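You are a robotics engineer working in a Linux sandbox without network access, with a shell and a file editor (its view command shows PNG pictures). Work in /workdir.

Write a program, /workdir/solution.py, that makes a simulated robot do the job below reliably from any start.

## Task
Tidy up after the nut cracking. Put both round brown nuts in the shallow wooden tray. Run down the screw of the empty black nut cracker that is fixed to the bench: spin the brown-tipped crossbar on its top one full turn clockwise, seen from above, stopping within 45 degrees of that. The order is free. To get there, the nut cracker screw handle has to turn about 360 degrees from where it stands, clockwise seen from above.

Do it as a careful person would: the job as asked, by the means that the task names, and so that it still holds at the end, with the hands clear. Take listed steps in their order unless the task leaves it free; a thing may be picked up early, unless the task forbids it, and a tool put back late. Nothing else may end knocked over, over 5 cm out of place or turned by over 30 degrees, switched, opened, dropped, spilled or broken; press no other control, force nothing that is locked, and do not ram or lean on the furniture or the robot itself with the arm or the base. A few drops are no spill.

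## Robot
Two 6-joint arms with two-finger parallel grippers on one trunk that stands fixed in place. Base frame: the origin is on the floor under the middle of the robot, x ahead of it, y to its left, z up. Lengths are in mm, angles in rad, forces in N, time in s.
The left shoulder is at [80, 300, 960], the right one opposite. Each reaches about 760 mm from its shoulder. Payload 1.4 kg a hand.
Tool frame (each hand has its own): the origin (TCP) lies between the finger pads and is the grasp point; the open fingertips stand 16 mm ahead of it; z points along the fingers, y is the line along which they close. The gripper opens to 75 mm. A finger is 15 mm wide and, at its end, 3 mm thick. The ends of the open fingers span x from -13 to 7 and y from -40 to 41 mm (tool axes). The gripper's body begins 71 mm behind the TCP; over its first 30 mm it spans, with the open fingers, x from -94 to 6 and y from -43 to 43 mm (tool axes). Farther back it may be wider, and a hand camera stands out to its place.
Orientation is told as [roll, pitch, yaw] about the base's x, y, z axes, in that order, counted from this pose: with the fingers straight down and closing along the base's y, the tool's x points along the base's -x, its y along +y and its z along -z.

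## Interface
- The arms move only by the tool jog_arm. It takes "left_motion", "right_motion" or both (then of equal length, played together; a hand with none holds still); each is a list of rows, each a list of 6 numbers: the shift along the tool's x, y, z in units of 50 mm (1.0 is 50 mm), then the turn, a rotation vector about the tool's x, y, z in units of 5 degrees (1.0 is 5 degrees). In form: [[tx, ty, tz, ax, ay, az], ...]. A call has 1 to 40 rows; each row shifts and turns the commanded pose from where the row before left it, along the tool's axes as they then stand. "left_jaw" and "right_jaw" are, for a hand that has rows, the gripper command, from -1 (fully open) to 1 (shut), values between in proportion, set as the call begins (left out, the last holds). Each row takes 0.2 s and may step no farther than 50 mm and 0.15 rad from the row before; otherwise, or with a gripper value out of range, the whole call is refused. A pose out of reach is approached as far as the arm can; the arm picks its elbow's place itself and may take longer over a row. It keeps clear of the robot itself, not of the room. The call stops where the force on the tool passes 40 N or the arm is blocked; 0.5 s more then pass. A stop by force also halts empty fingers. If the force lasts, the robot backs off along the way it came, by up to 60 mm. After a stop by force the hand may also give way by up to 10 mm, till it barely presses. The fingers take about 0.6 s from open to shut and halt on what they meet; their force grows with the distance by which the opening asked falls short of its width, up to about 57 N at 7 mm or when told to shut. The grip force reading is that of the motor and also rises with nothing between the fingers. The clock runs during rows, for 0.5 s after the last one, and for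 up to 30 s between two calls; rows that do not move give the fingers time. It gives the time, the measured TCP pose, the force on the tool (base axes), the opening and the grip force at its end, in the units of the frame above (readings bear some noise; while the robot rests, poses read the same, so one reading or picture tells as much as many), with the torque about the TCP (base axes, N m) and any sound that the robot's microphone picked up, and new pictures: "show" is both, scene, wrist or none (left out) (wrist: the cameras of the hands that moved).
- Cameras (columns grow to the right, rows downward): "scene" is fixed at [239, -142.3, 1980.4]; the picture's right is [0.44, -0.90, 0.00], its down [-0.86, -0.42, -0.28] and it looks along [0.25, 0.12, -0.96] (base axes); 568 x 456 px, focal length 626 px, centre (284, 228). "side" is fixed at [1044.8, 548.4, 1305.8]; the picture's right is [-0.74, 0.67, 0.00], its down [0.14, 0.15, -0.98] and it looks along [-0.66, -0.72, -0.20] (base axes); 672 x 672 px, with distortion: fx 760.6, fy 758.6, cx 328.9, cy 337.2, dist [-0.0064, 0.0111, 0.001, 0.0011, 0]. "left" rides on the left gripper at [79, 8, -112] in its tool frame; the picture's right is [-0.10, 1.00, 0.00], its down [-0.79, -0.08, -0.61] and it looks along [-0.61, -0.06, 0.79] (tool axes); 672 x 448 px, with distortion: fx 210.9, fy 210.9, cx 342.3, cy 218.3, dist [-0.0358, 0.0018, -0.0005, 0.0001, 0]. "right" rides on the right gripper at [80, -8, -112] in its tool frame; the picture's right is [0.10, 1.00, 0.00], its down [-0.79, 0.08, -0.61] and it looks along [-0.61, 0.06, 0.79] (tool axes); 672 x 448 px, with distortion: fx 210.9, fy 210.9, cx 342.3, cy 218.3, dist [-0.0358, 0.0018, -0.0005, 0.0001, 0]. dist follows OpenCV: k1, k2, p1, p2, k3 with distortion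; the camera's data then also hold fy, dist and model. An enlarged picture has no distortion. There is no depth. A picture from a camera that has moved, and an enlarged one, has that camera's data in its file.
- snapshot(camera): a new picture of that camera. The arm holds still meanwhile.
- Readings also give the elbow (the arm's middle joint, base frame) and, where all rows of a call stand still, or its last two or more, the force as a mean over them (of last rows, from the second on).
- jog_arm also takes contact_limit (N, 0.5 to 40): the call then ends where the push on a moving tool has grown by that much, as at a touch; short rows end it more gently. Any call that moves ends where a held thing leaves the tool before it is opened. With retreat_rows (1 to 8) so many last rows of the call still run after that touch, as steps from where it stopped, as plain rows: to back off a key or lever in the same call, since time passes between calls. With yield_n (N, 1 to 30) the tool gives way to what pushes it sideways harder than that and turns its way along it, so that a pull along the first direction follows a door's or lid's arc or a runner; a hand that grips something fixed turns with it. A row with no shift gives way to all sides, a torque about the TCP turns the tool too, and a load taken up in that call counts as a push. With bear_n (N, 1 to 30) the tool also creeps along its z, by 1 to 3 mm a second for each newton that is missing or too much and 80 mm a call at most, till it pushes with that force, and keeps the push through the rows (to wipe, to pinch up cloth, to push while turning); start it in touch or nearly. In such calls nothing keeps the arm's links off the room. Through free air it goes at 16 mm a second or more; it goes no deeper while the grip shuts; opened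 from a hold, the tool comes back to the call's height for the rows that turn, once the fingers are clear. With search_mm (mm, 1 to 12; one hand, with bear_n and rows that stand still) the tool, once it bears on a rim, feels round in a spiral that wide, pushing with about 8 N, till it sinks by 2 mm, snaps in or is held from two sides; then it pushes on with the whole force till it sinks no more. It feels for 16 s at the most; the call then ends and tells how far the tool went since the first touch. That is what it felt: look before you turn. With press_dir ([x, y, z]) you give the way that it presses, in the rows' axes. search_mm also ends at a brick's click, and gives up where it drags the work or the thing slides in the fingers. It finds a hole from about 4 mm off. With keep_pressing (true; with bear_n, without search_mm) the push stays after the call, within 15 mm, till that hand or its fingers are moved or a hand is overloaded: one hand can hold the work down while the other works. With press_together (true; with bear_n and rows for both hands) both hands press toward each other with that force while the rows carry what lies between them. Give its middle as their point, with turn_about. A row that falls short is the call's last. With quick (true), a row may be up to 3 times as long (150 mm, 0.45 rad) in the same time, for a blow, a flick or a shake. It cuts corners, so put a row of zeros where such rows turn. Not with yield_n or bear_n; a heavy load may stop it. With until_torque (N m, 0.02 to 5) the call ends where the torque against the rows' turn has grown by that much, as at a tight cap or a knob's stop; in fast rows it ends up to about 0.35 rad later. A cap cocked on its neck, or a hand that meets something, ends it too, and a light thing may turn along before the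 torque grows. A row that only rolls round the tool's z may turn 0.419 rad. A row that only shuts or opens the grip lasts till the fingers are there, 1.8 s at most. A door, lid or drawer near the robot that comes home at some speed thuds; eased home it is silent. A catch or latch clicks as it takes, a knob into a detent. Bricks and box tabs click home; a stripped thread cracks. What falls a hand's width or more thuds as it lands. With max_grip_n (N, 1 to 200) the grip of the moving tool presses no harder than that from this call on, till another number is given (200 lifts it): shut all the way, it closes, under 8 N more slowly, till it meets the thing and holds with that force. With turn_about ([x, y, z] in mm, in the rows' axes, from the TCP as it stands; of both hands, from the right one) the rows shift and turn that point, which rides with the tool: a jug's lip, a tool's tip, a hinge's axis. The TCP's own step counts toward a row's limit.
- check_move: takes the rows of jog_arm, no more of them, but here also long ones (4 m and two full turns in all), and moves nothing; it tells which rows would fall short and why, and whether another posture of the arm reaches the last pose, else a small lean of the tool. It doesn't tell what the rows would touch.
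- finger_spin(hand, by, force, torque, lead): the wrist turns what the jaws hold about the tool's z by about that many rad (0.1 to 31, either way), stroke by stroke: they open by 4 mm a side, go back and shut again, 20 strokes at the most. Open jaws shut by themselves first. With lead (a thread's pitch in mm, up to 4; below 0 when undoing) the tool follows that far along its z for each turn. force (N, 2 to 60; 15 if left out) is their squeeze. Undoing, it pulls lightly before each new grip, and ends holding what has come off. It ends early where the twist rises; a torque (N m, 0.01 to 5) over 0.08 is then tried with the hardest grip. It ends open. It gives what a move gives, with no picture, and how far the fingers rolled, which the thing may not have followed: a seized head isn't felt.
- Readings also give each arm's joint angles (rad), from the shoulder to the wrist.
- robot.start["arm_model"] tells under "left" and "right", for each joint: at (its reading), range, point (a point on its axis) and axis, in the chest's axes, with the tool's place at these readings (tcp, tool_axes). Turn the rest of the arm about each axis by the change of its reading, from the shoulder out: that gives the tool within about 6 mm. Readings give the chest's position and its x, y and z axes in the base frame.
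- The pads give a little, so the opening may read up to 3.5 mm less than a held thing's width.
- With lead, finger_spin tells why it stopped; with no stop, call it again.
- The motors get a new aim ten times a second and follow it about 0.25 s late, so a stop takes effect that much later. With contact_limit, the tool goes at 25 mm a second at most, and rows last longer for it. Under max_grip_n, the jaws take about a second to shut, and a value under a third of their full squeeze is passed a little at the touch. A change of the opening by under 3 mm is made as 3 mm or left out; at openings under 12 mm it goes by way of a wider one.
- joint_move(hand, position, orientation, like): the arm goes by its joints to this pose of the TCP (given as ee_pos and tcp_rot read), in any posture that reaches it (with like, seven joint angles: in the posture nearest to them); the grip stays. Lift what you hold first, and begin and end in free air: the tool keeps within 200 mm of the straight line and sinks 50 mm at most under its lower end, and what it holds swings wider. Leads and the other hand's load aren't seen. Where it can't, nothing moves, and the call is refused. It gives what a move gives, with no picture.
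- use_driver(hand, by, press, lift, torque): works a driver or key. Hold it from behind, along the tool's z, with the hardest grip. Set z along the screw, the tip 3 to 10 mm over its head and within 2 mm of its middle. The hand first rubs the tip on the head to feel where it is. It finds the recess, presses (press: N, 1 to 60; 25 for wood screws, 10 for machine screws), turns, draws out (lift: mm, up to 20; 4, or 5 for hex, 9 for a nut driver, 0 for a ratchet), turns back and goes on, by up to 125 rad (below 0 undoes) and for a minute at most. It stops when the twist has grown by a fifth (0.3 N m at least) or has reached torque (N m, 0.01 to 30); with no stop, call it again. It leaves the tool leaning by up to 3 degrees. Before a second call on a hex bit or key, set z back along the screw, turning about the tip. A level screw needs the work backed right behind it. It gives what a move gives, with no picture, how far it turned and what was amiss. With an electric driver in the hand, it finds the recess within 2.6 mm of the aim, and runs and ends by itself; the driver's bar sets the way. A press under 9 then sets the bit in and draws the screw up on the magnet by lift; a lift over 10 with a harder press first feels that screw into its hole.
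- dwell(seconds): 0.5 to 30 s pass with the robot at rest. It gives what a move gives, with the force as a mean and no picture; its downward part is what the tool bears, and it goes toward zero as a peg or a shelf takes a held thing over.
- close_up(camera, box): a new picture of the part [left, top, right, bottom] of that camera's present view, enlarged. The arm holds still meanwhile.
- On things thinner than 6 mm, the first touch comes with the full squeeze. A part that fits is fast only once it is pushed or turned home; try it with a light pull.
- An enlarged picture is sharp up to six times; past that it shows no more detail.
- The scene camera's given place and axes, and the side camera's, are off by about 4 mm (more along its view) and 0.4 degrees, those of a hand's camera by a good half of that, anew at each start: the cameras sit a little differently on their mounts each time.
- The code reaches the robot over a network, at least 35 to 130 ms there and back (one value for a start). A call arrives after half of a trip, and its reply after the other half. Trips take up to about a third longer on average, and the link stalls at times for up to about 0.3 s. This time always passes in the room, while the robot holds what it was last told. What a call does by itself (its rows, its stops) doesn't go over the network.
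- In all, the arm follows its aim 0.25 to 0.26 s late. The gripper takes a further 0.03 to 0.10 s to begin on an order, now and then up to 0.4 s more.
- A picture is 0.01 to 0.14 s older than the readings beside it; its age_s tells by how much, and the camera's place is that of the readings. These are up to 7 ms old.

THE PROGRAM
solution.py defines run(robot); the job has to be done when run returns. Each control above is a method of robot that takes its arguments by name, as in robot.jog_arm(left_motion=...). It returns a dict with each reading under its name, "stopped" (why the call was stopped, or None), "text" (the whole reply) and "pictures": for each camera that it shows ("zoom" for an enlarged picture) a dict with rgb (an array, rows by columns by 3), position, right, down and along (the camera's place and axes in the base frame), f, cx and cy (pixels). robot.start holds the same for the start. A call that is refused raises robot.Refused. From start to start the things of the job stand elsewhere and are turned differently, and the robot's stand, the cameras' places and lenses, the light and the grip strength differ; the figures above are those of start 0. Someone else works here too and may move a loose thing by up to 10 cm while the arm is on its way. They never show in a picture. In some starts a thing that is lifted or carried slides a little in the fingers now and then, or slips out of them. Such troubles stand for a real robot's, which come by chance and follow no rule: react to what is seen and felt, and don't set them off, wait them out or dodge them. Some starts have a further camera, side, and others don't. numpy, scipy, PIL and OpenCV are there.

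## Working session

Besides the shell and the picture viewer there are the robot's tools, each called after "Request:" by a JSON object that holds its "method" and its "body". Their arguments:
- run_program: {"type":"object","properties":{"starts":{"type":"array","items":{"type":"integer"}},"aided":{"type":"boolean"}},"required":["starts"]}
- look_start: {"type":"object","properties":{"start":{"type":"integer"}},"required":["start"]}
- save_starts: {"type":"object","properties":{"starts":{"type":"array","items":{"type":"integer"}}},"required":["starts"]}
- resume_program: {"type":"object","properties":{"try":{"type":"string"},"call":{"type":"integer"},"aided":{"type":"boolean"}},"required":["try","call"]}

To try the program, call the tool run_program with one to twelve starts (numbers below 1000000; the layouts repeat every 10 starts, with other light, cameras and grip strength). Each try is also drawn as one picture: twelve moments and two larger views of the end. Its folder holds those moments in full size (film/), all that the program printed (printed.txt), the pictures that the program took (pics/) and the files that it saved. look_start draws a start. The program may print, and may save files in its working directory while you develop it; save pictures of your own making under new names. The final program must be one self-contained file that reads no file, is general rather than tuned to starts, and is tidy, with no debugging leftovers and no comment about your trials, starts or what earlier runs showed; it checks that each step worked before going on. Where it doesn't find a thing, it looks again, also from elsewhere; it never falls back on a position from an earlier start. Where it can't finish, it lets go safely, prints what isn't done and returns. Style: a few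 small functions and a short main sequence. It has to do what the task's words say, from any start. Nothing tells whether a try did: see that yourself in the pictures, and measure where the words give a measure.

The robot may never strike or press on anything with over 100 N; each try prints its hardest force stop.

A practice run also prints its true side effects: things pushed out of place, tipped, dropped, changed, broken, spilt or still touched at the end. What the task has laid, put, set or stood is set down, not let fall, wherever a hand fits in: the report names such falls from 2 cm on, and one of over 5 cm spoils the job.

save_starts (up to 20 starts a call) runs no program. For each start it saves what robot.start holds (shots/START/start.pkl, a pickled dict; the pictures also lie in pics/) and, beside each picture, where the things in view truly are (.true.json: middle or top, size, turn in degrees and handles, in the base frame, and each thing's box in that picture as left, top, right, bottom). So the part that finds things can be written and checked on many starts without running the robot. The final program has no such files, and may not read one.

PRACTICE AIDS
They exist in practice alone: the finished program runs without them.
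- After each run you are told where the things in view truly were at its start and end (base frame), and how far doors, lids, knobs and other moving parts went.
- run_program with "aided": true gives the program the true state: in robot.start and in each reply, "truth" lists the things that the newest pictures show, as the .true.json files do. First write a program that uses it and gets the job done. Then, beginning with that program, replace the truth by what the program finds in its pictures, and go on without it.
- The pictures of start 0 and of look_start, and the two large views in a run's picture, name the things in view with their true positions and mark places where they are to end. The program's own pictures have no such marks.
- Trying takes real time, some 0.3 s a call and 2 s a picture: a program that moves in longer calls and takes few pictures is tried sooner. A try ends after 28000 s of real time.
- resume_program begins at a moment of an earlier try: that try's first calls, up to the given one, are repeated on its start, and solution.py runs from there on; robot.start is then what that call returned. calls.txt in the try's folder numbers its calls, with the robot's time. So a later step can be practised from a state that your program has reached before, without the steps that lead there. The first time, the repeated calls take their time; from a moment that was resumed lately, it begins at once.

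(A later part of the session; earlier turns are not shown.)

```bash
cd /workdir; cat dev/sol.py
```

```text
"""Puts both nuts in the tray, then runs the nut cracker's screw down by one turn.

Lengths are in mm, angles in degrees. A pose is (x, y, z, heading, tilt), where the tilt
leans the fingers from straight down toward the heading.
"""
from itertools import product

import cv2
import numpy as np
from scipy.spatial.transform import Rotation

BENCH = 880.0
NUT_Z, CUP_Z, RIM_Z, BAR_Z = BENCH + 11.5, BENCH + 22, BENCH + 25, BENCH + 154
TRAY_FLOOR, PLATE = 4.5, 12.0
UP = np.array([0.0, 0.0, 1.0])
DOWN = np.diag([-1.0, 1.0, -1.0])
HOLD = np.array([-1.0, 0.0, 9.0])        # a held nut's middle, tool frame
FINGERTIP = np.array([0.0, 0.0, 14.0])
OPENING, LIFT = 38.0, 40.0
PUSH_TILT = 78.0


class Trouble(Exception):
    """A step did not work out."""


# ---------------------------------------------------------------- geometry

def unit(angle):
    return np.array([np.cos(np.radians(angle)), np.sin(np.radians(angle)), 0.0])


def bearing(v):
    return np.degrees(np.arctan2(v[1], v[0]))


def normal(v):
    return v / np.linalg.norm(v, axis=-1, keepdims=True)


def at_height(p, z):
    return np.array([p[0], p[1], z], float)


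def within(point, middle, yaw, half_length, half_width):
    return abs((point - middle) @ unit(yaw)) < half_length and abs((point - middle) @ unit(yaw + 90)) < half_width


def attitude(pose):
    """The tool's axes, as columns, for a pose or an array of poses."""
    angles = np.reshape(pose, (-1, 5))[:, [4, 3]] * [-1, 1]
    return (Rotation.from_euler("yz", angles, degrees=True).as_matrix() @ DOWN).reshape(np.shape(pose)[:-1] + (3, 3))


def pose_with(tool_point, point, heading, tilt):
    """The pose that brings a point of the tool frame to a point of the room."""
    pose = np.array([*point, heading, tilt], float)
    return shifted(pose, along=-tool_point)


def shifted(pose, along=(0, 0, 0), rise=0.0):
    """The pose moved along its own axes and upward."""
    moved = np.array(pose, float)
    moved[..., :3] += attitude(pose) @ np.asarray(along, float) + rise * UP
    return moved


# ---------------------------------------------------------------- pictures

def project(pic, points):
    v = np.asarray(points, float) - pic["position"]
    depth = np.maximum(v @ pic["along"], 1e-6)
    return np.stack([pic["cx"] + pic["f"] * (v @ pic["right"]) / depth,
                     pic["cy"] + pic["f"] * (v @ pic["down"]) / depth], -1)


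def with_shades(pic):
    """Adds maps of logarithmic colour ratios, whose steps hardly depend on the light."""
    r, g, b = cv2.split(np.log(cv2.GaussianBlur(pic["rgb"].astype(np.float32), (0, 0), 0.8) + 2))
    return dict(pic, red=r - g, brown=r + 0.35 * b - 1.45 * g, dark=-g / 2)


def with_wood(pic, hub):
    """Adds a map of what has the colour of the bench round the cracker."""
    red, dark = (pic[shade] - np.median(flat_view(pic, shade, at_height(hub, BENCH), unit(0), unit(90), 140))
                 for shade in ("red", "dark"))
    return dict(pic, wood=((-0.08 < red) & (red < 0.14) & (dark < 0.35 + 3 * red)).astype(np.float32))


def zoom(robot, camera, point, half):
    """An enlarged picture of what lies round a point, given as the camera stood at the start."""
    pic = robot.start["pictures"][camera]
    size = np.array(pic["rgb"].shape[1::-1])
    margin = half * pic["f"] / ((point - pic["position"]) @ pic["along"])
    middle = np.clip(project(pic, point), 0, size)
    box = np.clip([middle - margin, middle + margin], 0, size).astype(int)
    return with_shades(robot.close_up(camera=camera, box=box.ravel().tolist())["pictures"]["zoom"])


def panorama(robot, camera, n=3):
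    """The camera's whole view, n times enlarged."""
    whole = robot.start["pictures"][camera]
    size = np.array(whole["rgb"].shape[1::-1])
    f, cx, cy = (n * whole[key] for key in ("f", "cx", "cy"))
    rgb = np.zeros((n * size[1], n * size[0], 3), np.uint8)
    for cell in map(np.array, product(range(n), repeat=2)):
        box = np.clip([cell * size // n - 3, (cell + 1) * size // n + 3], 0, size)
        tile = robot.close_up(camera=camera, box=box.ravel().tolist())["pictures"]["zoom"]
        k = f / tile["f"]
        place = np.array([[k, 0, cx - 0.5 - k * (tile["cx"] - 0.5)], [0, k, cy - 0.5 - k * (tile["cy"] - 0.5)]])
        cv2.warpAffine(tile["rgb"], place, rgb.shape[1::-1], rgb, borderMode=cv2.BORDER_TRANSPARENT)
    return with_shades(dict(tile, rgb=rgb, f=f, cx=cx, cy=cy))


def flat_view(pic, shade, middle, across, down, half):
    """The picture laid on a plane: pixel (half + i, half + j) shows middle + i * across + j * down."""
    lens = np.array([[pic["f"], 0, pic["cx"] - 0.5], [0, pic["f"], pic["cy"] - 0.5], [0, 0, 1]])
    axes = np.array([pic["right"], pic["down"], pic["along"]])
    corner = middle - half * (across + down) - pic["position"]
    return cv2.warpPerspective(pic[shade], lens @ axes @ np.column_stack([across, down, corner]), (2 * half + 1,) * 2,
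                               flags=cv2.INTER_LINEAR | cv2.WARP_INVERSE_MAP, borderMode=cv2.BORDER_REPLICATE)


def patch(view, x, y, width, height):
    """For each pixel, the mean over a box that lies (x, y) away from it."""
    return np.roll(cv2.blur(view, (width, height)), (-y, -x), (0, 1))


# ---------------------------------------------------------------- finding things

def best_fit(pic, match, middle, span, yaws):
    """The score, place and yaw of the best match on the level plane through middle."""
    best = -np.inf, None, None
    for yaw in yaws:
        def view(shade, z=middle[2]):
            return flat_view(pic, shade, at_height(middle, z), unit(yaw), unit(yaw + 90), span + 95)

        _, top, _, (i, j) = cv2.minMaxLoc(match(view)[95:-95, 95:-95])
        if top > best[0]:
            best = top, middle + (i - span) * unit(yaw) + (j - span) * unit(yaw + 90), float(yaw)
    return best


def bar_match(view):
    """Two brown tips that stand out from what is round them, with grey metal between them."""
    brown, red, ends = view("brown"), view("red"), []
    for s in (-1, 1):
        tip_brown, tip_red = (patch(v, 54 * s, 0, 29, 13) for v in (brown, red))
        steps = [tip_brown - patch(brown, *box) for box in ((54 * s, -15, 29, 7), (54 * s, 15, 29, 7), (80 * s, 0, 7, 15))]
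        steps += [(tip_red - patch(red, *box)) / 2 for box in ((22 * s, 0, 29, 7), (0, 0, 17, 17))]
        ends.append(sum(np.minimum(step / 0.15, 1 + step) for step in steps) / 5)
    return np.minimum(*ends)


def cracker_match(view):
    """The crossbar, above a cup that is darker and greyer than the plate round it."""
    cup = [patch(v, 0, 0, 61, 61) - patch(v, 0, 0, 141, 141) for v in (view("dark", CUP_Z), -2 * view("red", CUP_Z))]
    return bar_match(view) * np.clip(np.minimum(*cup) / 0.13, 0, 1)


def tray_match(view):
    """Straight edges along all four sides of the rim, round a floor of wood."""
    dark, sides = view("dark"), []
    for axis, away, size in ((1, 73, (1, 85)), (0, 53, (125, 1))):
        slope = np.clip((np.roll(dark, 1, axis) - np.roll(dark, -1, axis)) / 0.06, -1, 1)
        line = cv2.dilate(np.abs(cv2.blur(slope, size)), np.ones((3, 3)))
        sides += [np.roll(line, away, axis), np.roll(line, -away, axis)]
    return (np.min(sides, 0) + np.mean(sides, 0)) / 2 * np.minimum(1, patch(view("wood"), 0, 0, 141, 101) / 0.7)


def frame_yaw(pic, hub):
    """The side of the screw on which the black frame hides the most wood; cup and screw count neither way."""
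    foot, wood = at_height(hub, BENCH), pic["wood"].copy()
    for radius, low, high in ((43, 10, 30), (18, 30, 165)):
        rims = [foot + radius * unit(a) + z * UP for a in range(0, 360, 20) for z in (low, high)]
        cv2.fillConvexPoly(wood, cv2.convexHull(project(pic, rims).astype(np.int32)), 0.5)
    column = [(54, y, z) for y in (-8, 0, 8) for z in range(16, 110, 6)]
    arm = [(x, y, 111) for y in (-8, 0, 8) for x in range(20, 50, 6)]
    screws = [(x, y, 13) for x in (-40, 62) for y in (-48, 48)] * 3
    yaws = np.arange(0, 360, 2)
    points = foot + np.array(column + arm + screws) @ np.array([[unit(a), unit(a + 90), UP] for a in yaws])
    seen = cv2.remap(wood, (project(pic, points) - 0.5).astype(np.float32), None, cv2.INTER_LINEAR).mean(1)
    return float(yaws[np.argmin(seen + np.roll(seen, 1) + np.roll(seen, -1))])


def ellipse(half_width, half_height, angles):
    return np.array([(unit(a)[:2] * [half_width, half_height], unit(a)[:2]) for a in angles])


# Outlines are rows of a point and its outward normal, across and down as a camera sees them.
NUT_TOP = ellipse(12.1, 12.1, range(0, 360, 12))
NUT_SIDE = ellipse(12.1, 12.5, [a + side for side in (0, 180) for a in (-60, -24, -16, -8, 0, 0, 8, 16, 24, 60, 80, 100)])
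POST_SIDE = np.array([((s * x, y), (s * nx, ny)) for s in (-1, 1) for x, y, nx, ny in
                      2 * [(3, -8, 0, -1), (8, -8, 0, -1), (13.5, 27, 0, -1), (10, 59, 0, 1), (13.5, 58, 0, 1)]
                      + [(10.6, y, 1, 0) for y in range(-5, 22, 5)] + [(15.6, y, 1, 0) for y in range(30, 57, 5)]])


def outline_fit(pic, shade, guess, outline, span, sizes=(1.0,), rolls=(0,)):
    """The score and place of the outline's best fit near guess; its size tells how far off it is."""
    ray, half, best = guess - pic["position"], 2 * span + 150, (-np.inf, None)
    for roll in rolls:
        across = Rotation.from_rotvec(np.radians(roll) * normal(ray)).apply(normal(np.cross(ray, UP))) / 2
        down = np.cross(normal(ray), across)
        view = cv2.GaussianBlur(flat_view(pic, shade, guess, across, down, half), (0, 0), 1.2)
        for size in sizes:
            inner, outer = (np.array([cv2.getRectSubPix(view, (4 * span + 1,) * 2, tuple(half + 2 * size * p + s * n))
                                      for p, n in outline]) for s in (-2.4, 2.4))
            _, top, _, (i, j) = cv2.minMaxLoc(np.tanh((inner - outer) / 0.2).mean(0))
            if top > best[0]:
                best = top, pic["position"] + (ray + (i - 2 * span) * across + (j - 2 * span) * down) / size
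    return best


def find_nuts(pic, hub, span=450):
    """The places of the two nuts, or of as many as can be seen."""
    middle = at_height(hub, NUT_Z)
    view = flat_view(pic, "brown", middle, unit(0), unit(90), span)
    blobs, fits, nuts = patch(view, 0, 0, 19, 19) - patch(view, 0, 0, 45, 45), [], []
    for _ in range(80):
        i, j = cv2.minMaxLoc(blobs)[3]
        cv2.circle(blobs, (i, j), 16, -1, -1)
        fits.append(outline_fit(pic, "brown", middle + [i - span, j - span, 0], NUT_TOP, 8))
    for score, point in sorted(fits, key=lambda fit: -fit[0]):
        ray = point - pic["position"]
        nut = point + ray * (NUT_Z - point[2]) / ray[2]
        if score > 0.53 and all(np.linalg.norm(nut - other) > 18 for other in nuts):
            nuts.append(nut)
    return nuts[:2]


class Bench:
    """What is known of the things on the bench."""

    def __init__(self, robot, hands):
        self.robot, self.hands = robot, hands
        self.hub = self.bar = self.frame = self.tray = self.tray_yaw = self.camera = self.pic = None
        self.nuts, self.turned = [], 0.0

    def views(self):
        """Pictures of the bench, each from elsewhere or with the arms elsewhere."""
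        for aside in (0, 170):
            for hand in self.hands:
                hand.park(self, aside)
            yield "scene", panorama(self.robot, "scene")
        if "side" in self.robot.start["pictures"]:
            yield "side", panorama(self.robot, "side")

    def survey(self):
        """Looks until the cracker, the tray and a loose nut or both nuts have been seen."""
        tray_seen = False
        for camera, pic in self.views():
            if self.hub is None and not self.find_cracker(pic):
                continue
            tray_seen = tray_seen or self.find_tray(camera, pic)
            if tray_seen:
                self.nuts = [self.settled(nut) for nut in find_nuts(pic, self.hub)]
                if self.loose_nuts() or len(self.nuts) == 2:
                    return
        raise Trouble(f"cannot see {'both nuts' if tray_seen else 'the cracker' if self.hub is None else 'the tray'}")

    def find_cracker(self, pic):
        score, hub, bar = best_fit(pic, cracker_match, np.array([650, 0, BAR_Z]), 520, range(0, 180, 6))
        if score > 0.5:
            _, self.hub, self.bar = best_fit(pic, bar_match, hub, 8, bar + np.arange(-8, 9))
            self.frame = frame_yaw(with_wood(pic, hub), self.hub)
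        return score > 0.5

    def find_tray(self, camera, pic):
        pic = with_wood(pic, self.hub)
        score, tray, yaw = best_fit(pic, tray_match, at_height(self.hub, RIM_Z), 450, range(0, 180, 2))
        if score > 0.55:
            self.tray, self.tray_yaw, self.camera, self.pic = tray, yaw, camera, pic
        return score > 0.55

    def tray_moved(self):
        """Whether what the hand leaves visible of the tray no longer looks as it did."""
        now = with_wood(zoom(self.robot, self.camera, self.tray, 130), self.hub)
        fine, clear = [], 1
        for pic in (self.pic, now):
            dark, wood = (flat_view(pic, shade, self.tray, unit(self.tray_yaw), unit(self.tray_yaw + 90), 80)[20:-20]
                          for shade in ("dark", "wood"))
            fine.append(cv2.GaussianBlur(dark, (0, 0), 1) - cv2.GaussianBlur(dark, (0, 0), 3))
            clear = clear * (cv2.blur(wood, (15, 15)) > 0.95)
        return clear.mean() > 0.1 and np.corrcoef(fine[0][clear > 0], fine[1][clear > 0])[0, 1] < 0.45

    def follow_bar(self, expected=0.0):
        """Measures the crossbar and adds what it has turned, taken within 90 degrees of what is expected."""
        pic = zoom(self.robot, "scene", self.hub, 130)
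        score, _, bar = best_fit(pic, bar_match, self.hub, 8, range(0, 180, 2))
        if score < 0.45:
            raise Trouble("cannot see the crossbar")
        self.turned += expected + (self.bar - bar - expected + 90) % 180 - 90
        self.bar = bar

    def in_tray(self, point):
        return within(point, self.tray, self.tray_yaw, 73, 53)

    def settled(self, point):
        """Where the middle of a nut is that lies at this place."""
        on_plate = within(point, self.hub + 10 * unit(self.frame), self.frame, 62, 60)
        return at_height(point, NUT_Z + TRAY_FLOOR * self.in_tray(point) + PLATE * on_plate)

    def loose_nuts(self):
        return [nut for nut in self.nuts if not self.in_tray(nut)]

    def solids(self, but=None):
        """Upright blocks: middle, yaw, half length, half width, rounding, and bottom and top above the bench."""
        if self.hub is None or self.tray is None:
            return []
        hub, back = self.hub, unit(self.frame)
        blocks = [(hub + 10 * back, self.frame, 62, 60, 0, 0, PLATE), (hub, 0, 0, 0, 41, 0, 28), (hub, 0, 0, 0, 16, 50, 162),
                  (hub + 54 * back, 0, 0, 0, 12, 0, 123), (hub + 27 * back, self.frame, 27, 0, 12, 99, 123),
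                  (hub, self.bar, 63, 0, 9, 144, 163)]
        for turn, away, half in ((0, 73, 53), (90, 53, 73), (180, 73, 53), (270, 53, 73)):
< truncated lines 316-325 >
... [((4, y + 1.5, 14, 2), (-3, y + 11, -55, 11)), ((-5, y + 1.5, 14, 2), (-52, y + 8, -42, 8)),
            ((-52, y + 8, -42, 8), (-84, y + 11, -58, 11)), ((-83, 31, -73, 12), (-4, 31, -73, 12))]
    middle = [((-83, -31, -73, 12), (-83, 31, -73, 12)), ((-45, 0, -100, 28), (-45, 0, -190, 28)),
              ((-85, 0, -95, 15), (-100, 0, -170, 40)), ((-10, 0, -120, 10), (70, 0, -120, 10)),
              ((88, -8, -118, 19), (88, 8, -118, 19))]
    rods = [*half, *np.multiply(half, [1, -1, 1, 1]), *middle]
    return np.concatenate([np.linspace(a, b, 2 + int(np.linalg.norm(np.subtract(a, b)) / (10 + a[3]))) for a, b in rods])


BALLS = hand_balls()


def room(poses, solids):
    """How far the hand is from the nearest solid, and, but for its fingers, from the bench."""
    balls = poses[..., None, :3] + BALLS[:, :3] @ np.swapaxes(attitude(poses), -1, -2)
    height = balls[..., 2] - BENCH
    gap = np.where(BALLS[:, 2] < -60, height, np.inf)
    for middle, yaw, half_length, half_width, rounding, bottom, top in solids:
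        x, y = (np.maximum(np.abs((balls - middle) @ unit(a)) - half, 0) for a, half in ((yaw, half_length), (yaw + 90, half_width)))
        beside, beyond = np.hypot(x, y) - rounding, np.maximum(bottom - height, height - top)
        gap = np.minimum(gap, np.hypot(np.maximum(beside, 0), np.maximum(beyond, 0)) + np.minimum(np.maximum(beside, beyond), 0))
    return (gap - BALLS[:, 3]).min(-1)


def spare_reach(hand, poses):
    """How much farther the upper arm and forearm could stretch, or fold, at these poses."""
    axes = attitude(poses)
    wrist = poses[..., :3] + hand.offset + axes @ [-44, 0, -166.3] - hand.base
    outward = normal(wrist * [1, 1, 0])
    pointing = normal(np.stack([(axes[..., 2] * outward).sum(-1), axes[..., 2, 2]], -1))
    stretch = np.hypot((wrist * outward).sum(-1) - 20 - 74 * pointing[..., 0], wrist[..., 2] - 74 * pointing[..., 1])
    return np.minimum(516 - stretch, stretch - 130)


def best_hold(hand, nut, solids, from_above=False):
    """The merit (spare mm, less a little for awkwardness) and the pose of the best way to a nut's place.

    The hand comes along its fingers, or straight from above.
    """
    ways = np.array(list(product(range(-60, 61, 10), (20, 26, 32, 37, 41, 44, 47, 50))))
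    poses = shifted(np.array([[*nut, bearing(nut - hand.base) + turn, tilt] for turn, tilt in ways]), -HOLD)
    near = np.array([shifted(poses, rise=0.6 * d) if from_above else shifted(poses, (0, 0, -d)) for d in (0, 30, 70)])
    spare = np.minimum(room(near, solids) - [[0], [0], [8]], spare_reach(hand, near) + [[0], [5], [10]]).min(0)
    merit = np.minimum(spare, 18) - 0.03 * np.abs(ways[:, 0]) - 0.05 * np.abs(ways[:, 1] - 38)
    return merit.max(), poses[merit.argmax()]


def best_tray_spot(hand, bench, solids):
    """The merit and pose for setting a nut in the tray; the first leaves a good place, beside or before it, free."""
    offsets = np.array([x * unit(bench.tray_yaw) + y * unit(bench.tray_yaw + 90)
                        for x, y in product(range(-45, 46, 15), range(-24, 25, 12))])
    merits, poses = zip(*(best_hold(hand, bench.settled(bench.tray + off), solids, True) for off in offsets))
    merits = merits - 0.03 * np.linalg.norm(offsets, axis=1)
    inside = [nut for nut in bench.nuts if bench.in_tray(nut)]
    for nut in inside:
        merits[np.linalg.norm((bench.tray + offsets - nut)[:, :2], axis=1) < 35] = -99
    if not inside:
        apart, outward = offsets[:, None] - offsets, bearing(bench.tray - hand.base)
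        fits = (np.abs(apart @ unit(outward + 90)) > 44) | (apart @ unit(outward) > 44)
        merits = np.minimum(merits, np.where(fits, merits, -99).max(1)) + 0.01 * merits
    return merits.max(), poses[merits.argmax()]


def best_drop_off(hand, bench, solids):
    """The merit and pose for setting a nut down: in the tray, or else on the bench for the other hand."""
    options = [best_tray_spot(hand, bench, solids)]
    other, = (h for h in bench.hands if h is not hand)
    if options[0][0] < 6:
        onward = best_tray_spot(other, bench, solids)[0]
        for radius, angle in product((105, 125, 145), range(0, 360, 12)):
            spot = at_height(bench.hub + radius * unit(angle), NUT_Z)
            bare = flat_view(bench.pic, "wood", at_height(spot, BENCH), unit(0), unit(90), 25).mean() > 0.9
            if bare and not within(spot, bench.tray, bench.tray_yaw, 105, 85):
                merit, pose = best_hold(hand, spot, solids, True)
                options.append((min(merit, best_hold(other, spot, solids)[0], onward) - 6, pose))
    return max(options, key=lambda option: option[0])


def best_pick(bench):
    """The hand, loose nut and pose with which both taking and setting down go best."""
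    plans = []
    for hand, nut in product(bench.hands, bench.loose_nuts()):
        merit, pose = best_hold(hand, nut, bench.solids(but=nut))
        if merit > -4:
            plans.append((min(merit, best_drop_off(hand, bench, bench.solids(but=nut))[0]), hand, nut, pose))
    if not plans or max(plan[0] for plan in plans) < -8:
        raise Trouble("no hand can bring a nut to the tray")
    return max(plans, key=lambda plan: plan[0])[1:]


def route(hand, goal, solids, rises=(0, 70, 140)):
    """A short way to the goal, by one bend, that keeps clear of the solids."""
    start = hand.pose
    steps = np.arange(-210, 211, 35)
    bends = (start + goal) / 2 + np.array([(x, y, z, 0, 0) for x, y, z in product(steps, steps, rises)])
    paths = np.concatenate([np.linspace(start, bends, 12), np.linspace(bends, goal, 12)])
    lack = np.maximum(25 - np.minimum(room(paths, solids), spare_reach(hand, paths) + 15), 0)
    cost = np.linalg.norm(np.diff(paths[..., :3], axis=0), axis=-1).sum(0) + (lack ** 2).sum(0) / 4
    return [bends[cost.argmin()], goal]


# ---------------------------------------------------------------- moving

class Hand:
    """One arm. Its offset is how far its readings are off from the places that the survey gives."""

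    def __init__(self, robot, side):
        self.robot, self.side, self.reply = robot, side, robot.start
        self.base = np.add(robot.start["chest position"], [60, 300 if side == "left" else -300, 0])
        self.offset, self.parked_at = np.zeros(3), None
        self.first_place, self.first_axes = self.read("ee_pos"), self.axes

    def read(self, name):
        return np.array(self.reply[f"{self.side}_{name}"])

    @property
    def axes(self):
        return Rotation.from_euler("xyz", self.read("tcp_rot")).as_matrix() @ DOWN

    @property
    def pose(self):
        heading = bearing(self.axes[:, 1]) - 90
        tilt = np.degrees(np.arctan2(self.axes[:, 2] @ unit(heading), -self.axes[2, 2]))
        return np.array([*(self.read("ee_pos") - self.offset), (heading + 180) % 360 - 180, tilt])

    @property
    def holding(self):
        return 18 < self.read("gripper_width") < 30

    def jog(self, rows, **options):
        self.parked_at = None
        self.reply = self.robot.jog_arm(**{f"{self.side}_motion": np.asarray(rows).tolist()}, **options)

    def grip(self, opening):
        self.jog(np.zeros((4, 6)), max_grip_n=30, **{f"{self.side}_jaw": 1 - 2 * opening / 75})

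    def follow(self, path):
        """One call through these poses, counted from where the hand reads to be; tells how far off it ends."""
        last, axes, rows = self.pose, self.axes, []
        for pose in path:
            turn = Rotation.from_matrix(axes.T @ attitude(pose)).as_rotvec(degrees=True)
            turn *= min(1, 8 / (np.linalg.norm(turn) + 1e-9))
            rows.append([*(axes.T @ (pose - last)[:3] / 50), *(turn / 5)])
            last, axes = pose, axes @ Rotation.from_rotvec(turn, degrees=True).as_matrix()
        self.jog(rows)
        off = np.linalg.norm((self.pose - last)[:3])
        if self.reply["stopped"] or off > 30:
            raise Trouble(f"the {self.side} hand was held up ({self.reply['stopped'] or f'{off:.0f} mm short'})")
        return off

    def go(self, goals, step, tolerance=np.inf):
        """Moves from goal to goal in short stretches, each of which makes up for the give of the joints."""
        path = [self.pose]
        for goal in goals:
            count = int(max(np.linalg.norm((goal - path[-1])[:3]) / step, np.linalg.norm((goal - path[-1])[3:]) / 4)) + 1
            path += list(np.linspace(path[-1], goal, count + 1)[1:])
        for rows in np.array_split(np.arange(1, len(path)), 1 + (len(path) - 2) // 8):
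            lag = self.pose - path[rows[0] - 1]
            off = self.follow([path[i] + lag * (rows[-1] - i) / len(rows) for i in rows])
        for _ in range(3):
            if off > tolerance:
                self.follow([path[-1] + 0.25 * (self.pose - path[-1])] * 2)
                off = np.linalg.norm((self.pose - path[-1])[:3])
        return off

    def park(self, bench, aside=0):
        if self.parked_at != aside:
            if self.pose[2] < RIM_Z + 25:
                self.go([shifted(self.pose, (0, 0, -15), rise=30 if bench.solids() else 90)], 10)
            place = self.base + [230 - aside / 2, np.sign(self.base[1]) * aside, 60]
            self.go(route(self, np.array([*place, 0, 30]), bench.solids()), 20)
            self.parked_at = aside

    def sight(self, point, shade, outline, span, rolls=(0,)):
        """Finds a thing near this point with the hand's camera and takes the difference as the arm's offset."""
        guess = point + self.offset
        seen_from_start = self.first_place + self.first_axes @ self.axes.T @ (guess - self.read("ee_pos"))
        pic = zoom(self.robot, self.side, seen_from_start, span + np.abs(outline).max() + 5)
        score, found = outline_fit(pic, shade, guess, outline, span, np.arange(0.88, 1.14, 0.01), rolls)
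        if score > 0.45:
            self.offset = found - point
        return score > 0.45


# ---------------------------------------------------------------- the job

def pick(hand, bench, nut, pose):
    """Closes in on a nut by the hand's camera, grips it and lifts it."""
    hand.grip(OPENING)
    hand.go(route(hand, shifted(pose, (0, 0, -70)), bench.solids()), 20, 6)
    for span, back, tolerance in ((32, 25, 3), (12, 0, 2.5), (8, 0, 2.5)):
        if not hand.sight(nut, "brown", NUT_SIDE, span):
            raise Trouble("the nut is not where it was seen")
        goal = shifted(pose, (0, 0, -back))
        if np.linalg.norm((hand.pose - goal)[:3]) > tolerance and hand.go([goal], 5, tolerance) > 8:
            raise Trouble("the fingers do not get round the nut")
    hand.grip(0)
    if hand.holding:
        hand.go([shifted(pose, (0, 0, -LIFT / np.cos(np.radians(pose[4]))))], 6, 5)
    if not hand.holding:
        raise Trouble("the nut was not held")
    bench.nuts = [other for other in bench.nuts if other is not nut]


def carry(hand, bench, goal):
    hand.go(route(hand, goal, bench.solids(), rises=(0,)), 7, 5)
    if not hand.holding:
        raise Trouble("the nut slipped out")


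def put(hand, bench):
    """Carries the held nut low over the bench and sets it down; where the tray has gone, it looks for it again."""
    lifted = hand.pose
    for _ in range(3):
        _, pose = best_drop_off(hand, bench, bench.solids())
        carry(hand, bench, shifted(pose, rise=NUT_Z + LIFT - bench.settled(pose[:3])[2]))
        if not bench.tray_moved():
            return set_down(hand, pose)
        carry(hand, bench, lifted)
        if not bench.find_tray(bench.camera, panorama(bench.robot, bench.camera)):
            break
    raise Trouble("the tray is not where it was seen")


def set_down(hand, pose):
    hand.go([shifted(pose, rise=-2)], 4, 4)
    hand.grip(OPENING)


def let_go(hand):
    """Sets down whatever the hand still holds, right where it is."""
    if hand.holding:
        set_down(hand, pose_with(HOLD, at_height(hand.pose[:3] + hand.axes @ HOLD, NUT_Z), *hand.pose[3:]))
    elif hand.read("gripper_width") < 10:
        hand.grip(OPENING)


def tidy_nuts(bench):
    for _ in range(12):
        bench.survey()
        if not bench.loose_nuts():
            return
        hand, nut, pose = best_pick(bench)
        try:
            pick(hand, bench, nut, pose)
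            put(hand, bench)
        except Trouble as trouble:
            print("Trying again:", trouble)
            let_go(hand)
    raise Trouble("too many tries")


def push_bar(hand, bench, start, end):
    """Pushes one end of the crossbar round with shut fingers; its angle counts clockwise from the arm's side."""
    heading = bearing(bench.hub - hand.base)

    def pushing(angle, gap=0.0, back=0.0):
        # Right of the screw the fingers turn with the bar, as its end would else wedge against their taper.
        turned = heading + np.clip(10 - 0.6 * angle, 0, 35)
        bar = heading + 180 - angle
        tip = bench.hub + 53 * unit(bar) + (9 + 0.2 * max(0, -angle) + gap) * unit(bar + 90) - back * unit(turned)
        return pose_with(FINGERTIP, tip - 6 * UP, turned, PUSH_TILT)

    over = pose_with(FINGERTIP, bench.hub - 45 * unit(heading) + 42 * UP, heading, PUSH_TILT)
    hand.grip(0)
    hand.go([*route(hand, shifted(over, (0, 0, -70)), bench.solids()), over], 20, 5)
    if not hand.sight(bench.hub, "dark", POST_SIDE, 35, range(-6, 7, 3)):
        raise Trouble("the hand's camera does not see the cracker")
    outside = pushing(start, 26, 90)
    hand.go([shifted(outside, rise=48), outside], 15, 4)
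    hand.go([pushing(start, 26)], 8, 3)
    try:
        hand.go([pushing(angle) for angle in np.linspace(start, end, 2 + int((end - start) / 8))], 5, 4)
    except Trouble as trouble:
        print("Pushing again:", trouble)
    hand.go([shifted(hand.pose, along=hand.axes.T @ unit(heading + 270 - end) * 14)], 7)
    hand.go([shifted(hand.pose, (0, 0, -100))], 12)


def turn_screw(bench):
    if bench.hub is None:
        raise Trouble("cannot see the cracker")
    hand = min(bench.hands, key=lambda hand: np.linalg.norm(bench.hub - hand.base))
    for other in bench.hands:
        other.park(bench)
    bench.follow_bar()
    for _ in range(12):
        if bench.turned > 345:
            return
        start = (bearing(hand.base - bench.hub) - bench.bar + 52) % 180 - 52
        end = min(start + 360 - bench.turned, 140 if start > 30 else start + 100)
        push_bar(hand, bench, start, end)
        hand.park(bench)
        bench.follow_bar((end - start) / 2)
    raise Trouble(f"it has turned by only {bench.turned:.0f} degrees")


def run(robot):
    bench = Bench(robot, [Hand(robot, side) for side in ("left", "right")])
    for step, what in ((tidy_nuts, "the nuts are not both in the tray"), (turn_screw, "the screw is not run down")):
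        try:
            step(bench)
        except (Trouble, robot.Refused) as trouble:
            print(f"Not done: {what} ({trouble}).")
    for hand in bench.hands:
        let_go(hand)
        hand.park(bench)
```

```bash
cd /workdir; cat dev/shim.py; cat dev/build.sh; ls runs | tail -20; tail -40 runs/010_start3/log.txt
```

```text
# ---- DEV SHIM
np.set_printoptions(suppress=True, precision=1, linewidth=220)
import pickle as _pk
_LOG=open('log.txt','w'); _N=[0]
def _p(*a): print(*a,file=_LOG,flush=True)
_jog=Hand.jog
def _j(self,rows,**o):
    r=_jog(self,rows,**o); R=self.reply
    ex=[k for k in R if 'reach' in k]
    _p(f"   {R['t']:.0f} {self.side[0]} n{len(rows)}",self.pose,self.pose-self._goal if getattr(self,'_goal',None) is not None else '','w%.1f g%.0f'%(self.read('gripper_width'),self.read('finger_force')),'F',self.read('contact_force').round(),{k:v for k,v in o.items() if k=='contact_limit'} or '',R['stopped'] or '',ex or '')
    return r
Hand.jog=_j
_go=Hand.go
def _g(self,poses,*a,**o):
    _p('  go',np.array(poses[0]) if len(poses)>1 else '',np.array(poses[-1]),a); return _go(self,poses,*a,**o)
Hand.go=_g
_of=outline_fit
def outline_fit(pic,shade,guess,outline,span,sizes=(1.0,),rolls=(0,)):
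    r=_of(pic,shade,guess,outline,span,sizes,rolls)
    if len(sizes)>1:
        _N[0]+=1; _p(f' SIGHT{_N[0]} {r[0]:.2f}',r[1]-guess,'dist %.0f'%np.linalg.norm(r[1]-pic['position']))
        ray=normal(r[1]-pic['position']); a=normal(np.cross(ray,UP)); b=np.cross(ray,a); k=3 if shade=='brown' else 2
        im=flat_view(pic,'rgb',r[1],a/k,b/k,130).copy()
        for q,_ in outline: cv2.circle(im,tuple((130+k*q).astype(int)),1,(0,255,0),-1)
        cv2.imwrite(f'sight{_N[0]:02d}.jpg',im[...,::-1])
    return r
_pan=panorama
def panorama(robot,camera,n=3):
    p=_pan(robot,camera,n); _N[0]+=1
    _pk.dump({k:(cv2.imencode('.png',v)[1] if k=='rgb' else v) for k,v in p.items() if k not in('red','brown','dark')},open(f'pano{_N[0]:02d}_{camera}.pkl','wb')); return p
_bf=best_fit
def best_fit(pic,match,*a):
    r=_bf(pic,match,*a); _p(' FIT',match.__name__,round(r[0],2),r[1],r[2]); return r
def _wrap(cls,name,show):
    f=getattr(cls,name)
    def g(self,*a,**k):
        r=f(self,*a,**k); _p(name.upper(),show(self,r)); return r
    setattr(cls,name,g)
_wrap(Bench,'survey',lambda b,r:(b.hub,b.bar,b.frame,b.tray,b.tray_yaw,b.nuts))
_wrap(Bench,'follow_bar',lambda b,r:(b.bar,b.turned))
_wrap(Bench,'tray_moved',lambda b,r:r)
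_wrap(Hand,'sight',lambda h,r:(r,h.offset))
_cc=np.corrcoef
def _c(a,b):
    r=_cc(a,b); _p(' corr %.2f n %d'%(r[0,1],len(a))); return r
np.corrcoef=_c
_pb=push_bar
def push_bar(hand,bench,start,end):
    _p('PUSH',hand.side,round(start),round(end)); return _pb(hand,bench,start,end)

_fo=Hand.follow
def _f(self,path):
    self._goal=path[-1]
    try: return _fo(self,path)
    finally: self._goal=None
Hand.follow=_f
cat /workdir/dev/sol.py /workdir/dev/shim.py > /workdir/solution.py
002_start0
006_start1
006_start3
007_start12
007_start17
007_start20
007_start33
007_start41
007_start43
007_start44
007_start46
007_start48
007_start55
007_start63
007_start67
008_start0
009_start0
010_start0
010_start3
010_start7
   180 l n7 [ 290.4  300.2 1020.4    0.1   30. ] [0.3 0.4 0.3 0.1 0. ] w0.0 g43 F [-2.  2. -4.]   
 FIT bar_match 0.91 [ 497.5  348.  1034. ] 140.0
FOLLOW_BAR (140.0, np.float64(265.0))
PUSH left 46 140
   182 l n4 [ 290.5  300.1 1020.5    0.1   30. ]  w0.0 g44 F [-2.  1. -2.]   
  go [ 332.6  316.5 1057.     3.    54. ] [ 442.8  340.1 1078.9    6.    78. ] (20, 5)
   184 l n6 [ 325.8  314.  1053.9    2.7   49.9] [-0.8 -0.1  2.1  0.  -0.7] w0.0 g43 F [ 2. -2.  2.]   
   186 l n6 [ 363.   326.5 1083.3    4.9   71.1] [ 0.3 -1.7  0.2 -0.3 -0. ] w0.0 g43 F [3. 0. 4.]   
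   188 l n6 [ 441.7  341.8 1074.7    6.3   77.6] [-1.1  1.8 -4.2  0.3 -0.4] w0.0 g43 F [-4. -0. -4.]   
 SIGHT8 0.87 [-2.   1.9  0.2] dist 184
SIGHT (True, array([-2.6, -1.8, -4.3]))
  go [ 335.   342.6 1078.9    6.    78. ] [ 335.   342.6 1030.9    6.    78. ] (15, 4)
   190 l n6 [ 364.6  343.3 1085.7    6.1   79.7] [2.5 1.3 7.9 0.  1.8] w0.0 g43 F [ 2. -2.  1.]   
   192 l n6 [ 331.6  342.1 1026.5    6.    77. ] [-3.3 -0.5 -4.4  0.  -1. ] w0.0 g43 F [1. 1. 2.]   
   193 l n2 [ 333.6  342.8 1028.2    6.1   77.5] [-0.5  0.3 -1.6  0.1 -0.3] w0.0 g43 F [-0.  0. -0.]   
  go  [ 424.5  352.  1030.9    6.    78. ] (8, 3)
   195 l n6 [ 377.9  346.9 1023.2    6.    77. ] [-1.1 -0.5 -6.3 -0.  -0.7] w0.0 g43 F [-4.  2. -2.]   
   196 l n6 [ 424.9  351.1 1034.9    5.9   78.3] [ 0.5 -1.   4.  -0.1  0.3] w0.0 g43 F [-3. -0. -1.]   
   197 l n2 [ 426.   351.8 1035.8    6.    78.6] [ 1.4 -0.   3.9  0.   0.5] w0.0 g43 F [-2. -1.  0.]   
   198 l n2 [ 426.3  351.9 1035.6    6.    78.8] [ 1.5 -0.1  3.5 -0.   0.7] w0.0 g43 F [-0. -0.  2.]   
   199 l n2 [ 425.6  352.5 1033.3    6.    78.3] [0.7 0.5 1.2 0.  0.1] w0.0 g43 F [-1.  0.  1.]   
  go [ 441.2  371.9 1030.9    6.    78. ] [ 517.9  389.1 1030.9    6.    78. ] (5, 4)
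   202 l n8 [ 440.4  376.5 1023.3    6.1   76.9] [-4.9 -1.5 -7.6  0.  -1.1] w0.0 g43 F [-3. -2. -1.]   
   204 l n8 [ 465.7  395.3 1024.4    6.1   76.5] [-3.   0.1 -6.5  0.1 -1.5] w0.0 g43 F [-5. -1. -2.]   
   206 l n7 [ 491.8  401.  1026.     6.1   76.9] [-2.2  3.  -4.9  0.1 -1.1] w0.0 g44 F [-4.  1. -3.]   
   208 l n7 [ 516.3  391.9 1027.7    6.6   77.4] [-1.6  2.7 -3.2  0.6 -0.6] w0.0 g43 F [-5.  1. -3.]   
   209 l n2 [ 517.7  390.8 1028.1    6.7   77.2] [ 0.2  0.9 -2.   0.5 -0.7] w0.0 g44 F [-5.  1. -2.]   
  go  [ 507.7  400.5 1028.1    6.7   77.2] (7,)
   210 l n3 [ 517.3  394.8 1044.4    5.3   80.6] [ 9.7 -5.7 16.3 -1.4  3.4] w0.0 g43 F [6. 0. 2.]   
  go  [ 419.1  385.7 1060.7    5.3   80.6] (12,)
   211 l n5 [ 464.3  390.7 1061.9    5.2   82.4] [ 1.6  0.9  8.4 -0.1  1.8] w0.0 g43 F [ 3.  1. -2.]   
   213 l n4 [ 419.   385.7 1060.9    5.1   80.5] [-0.1 -0.   0.2 -0.2 -0.1] w0.0 g44 F [ 2.  1. -1.]   
  go [ 354.6  342.7 1040.5    2.5   55.3] [ 290.1  299.8 1020.1    0.    30. ] (20,)
   215 l n7 [ 352.6  343.4 1036.5    2.8   54.8] [-1.9  0.6 -4.   0.2 -0.4] w0.0 g43 F [ 0.  2. -2.]   
   217 l n7 [ 290.3  300.9 1019.5   -0.2   29.9] [ 0.2  1.1 -0.6 -0.2 -0.1] w0.0 g43 F [-0. -0. -2.]   
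 FIT bar_match 1.16 [ 501.9  345.5 1034. ] 48.0
FOLLOW_BAR (48.0, np.float64(357.0))
   219 l n4 [ 290.3  301.  1019.6   -0.2   29.9]  w38.0 g0 F [-1.  0. -1.]   
  go [ 290.2  300.4 1019.9   -0.1   30. ] [ 290.1  299.8 1020.1    0.    30. ] (20,)
   220 l n2 [ 290.   299.  1019.7   -0.3   29.9] [-0.1 -0.8 -0.4 -0.3 -0.1] w38.0 g0 F [-0.  1. -2.]   
```

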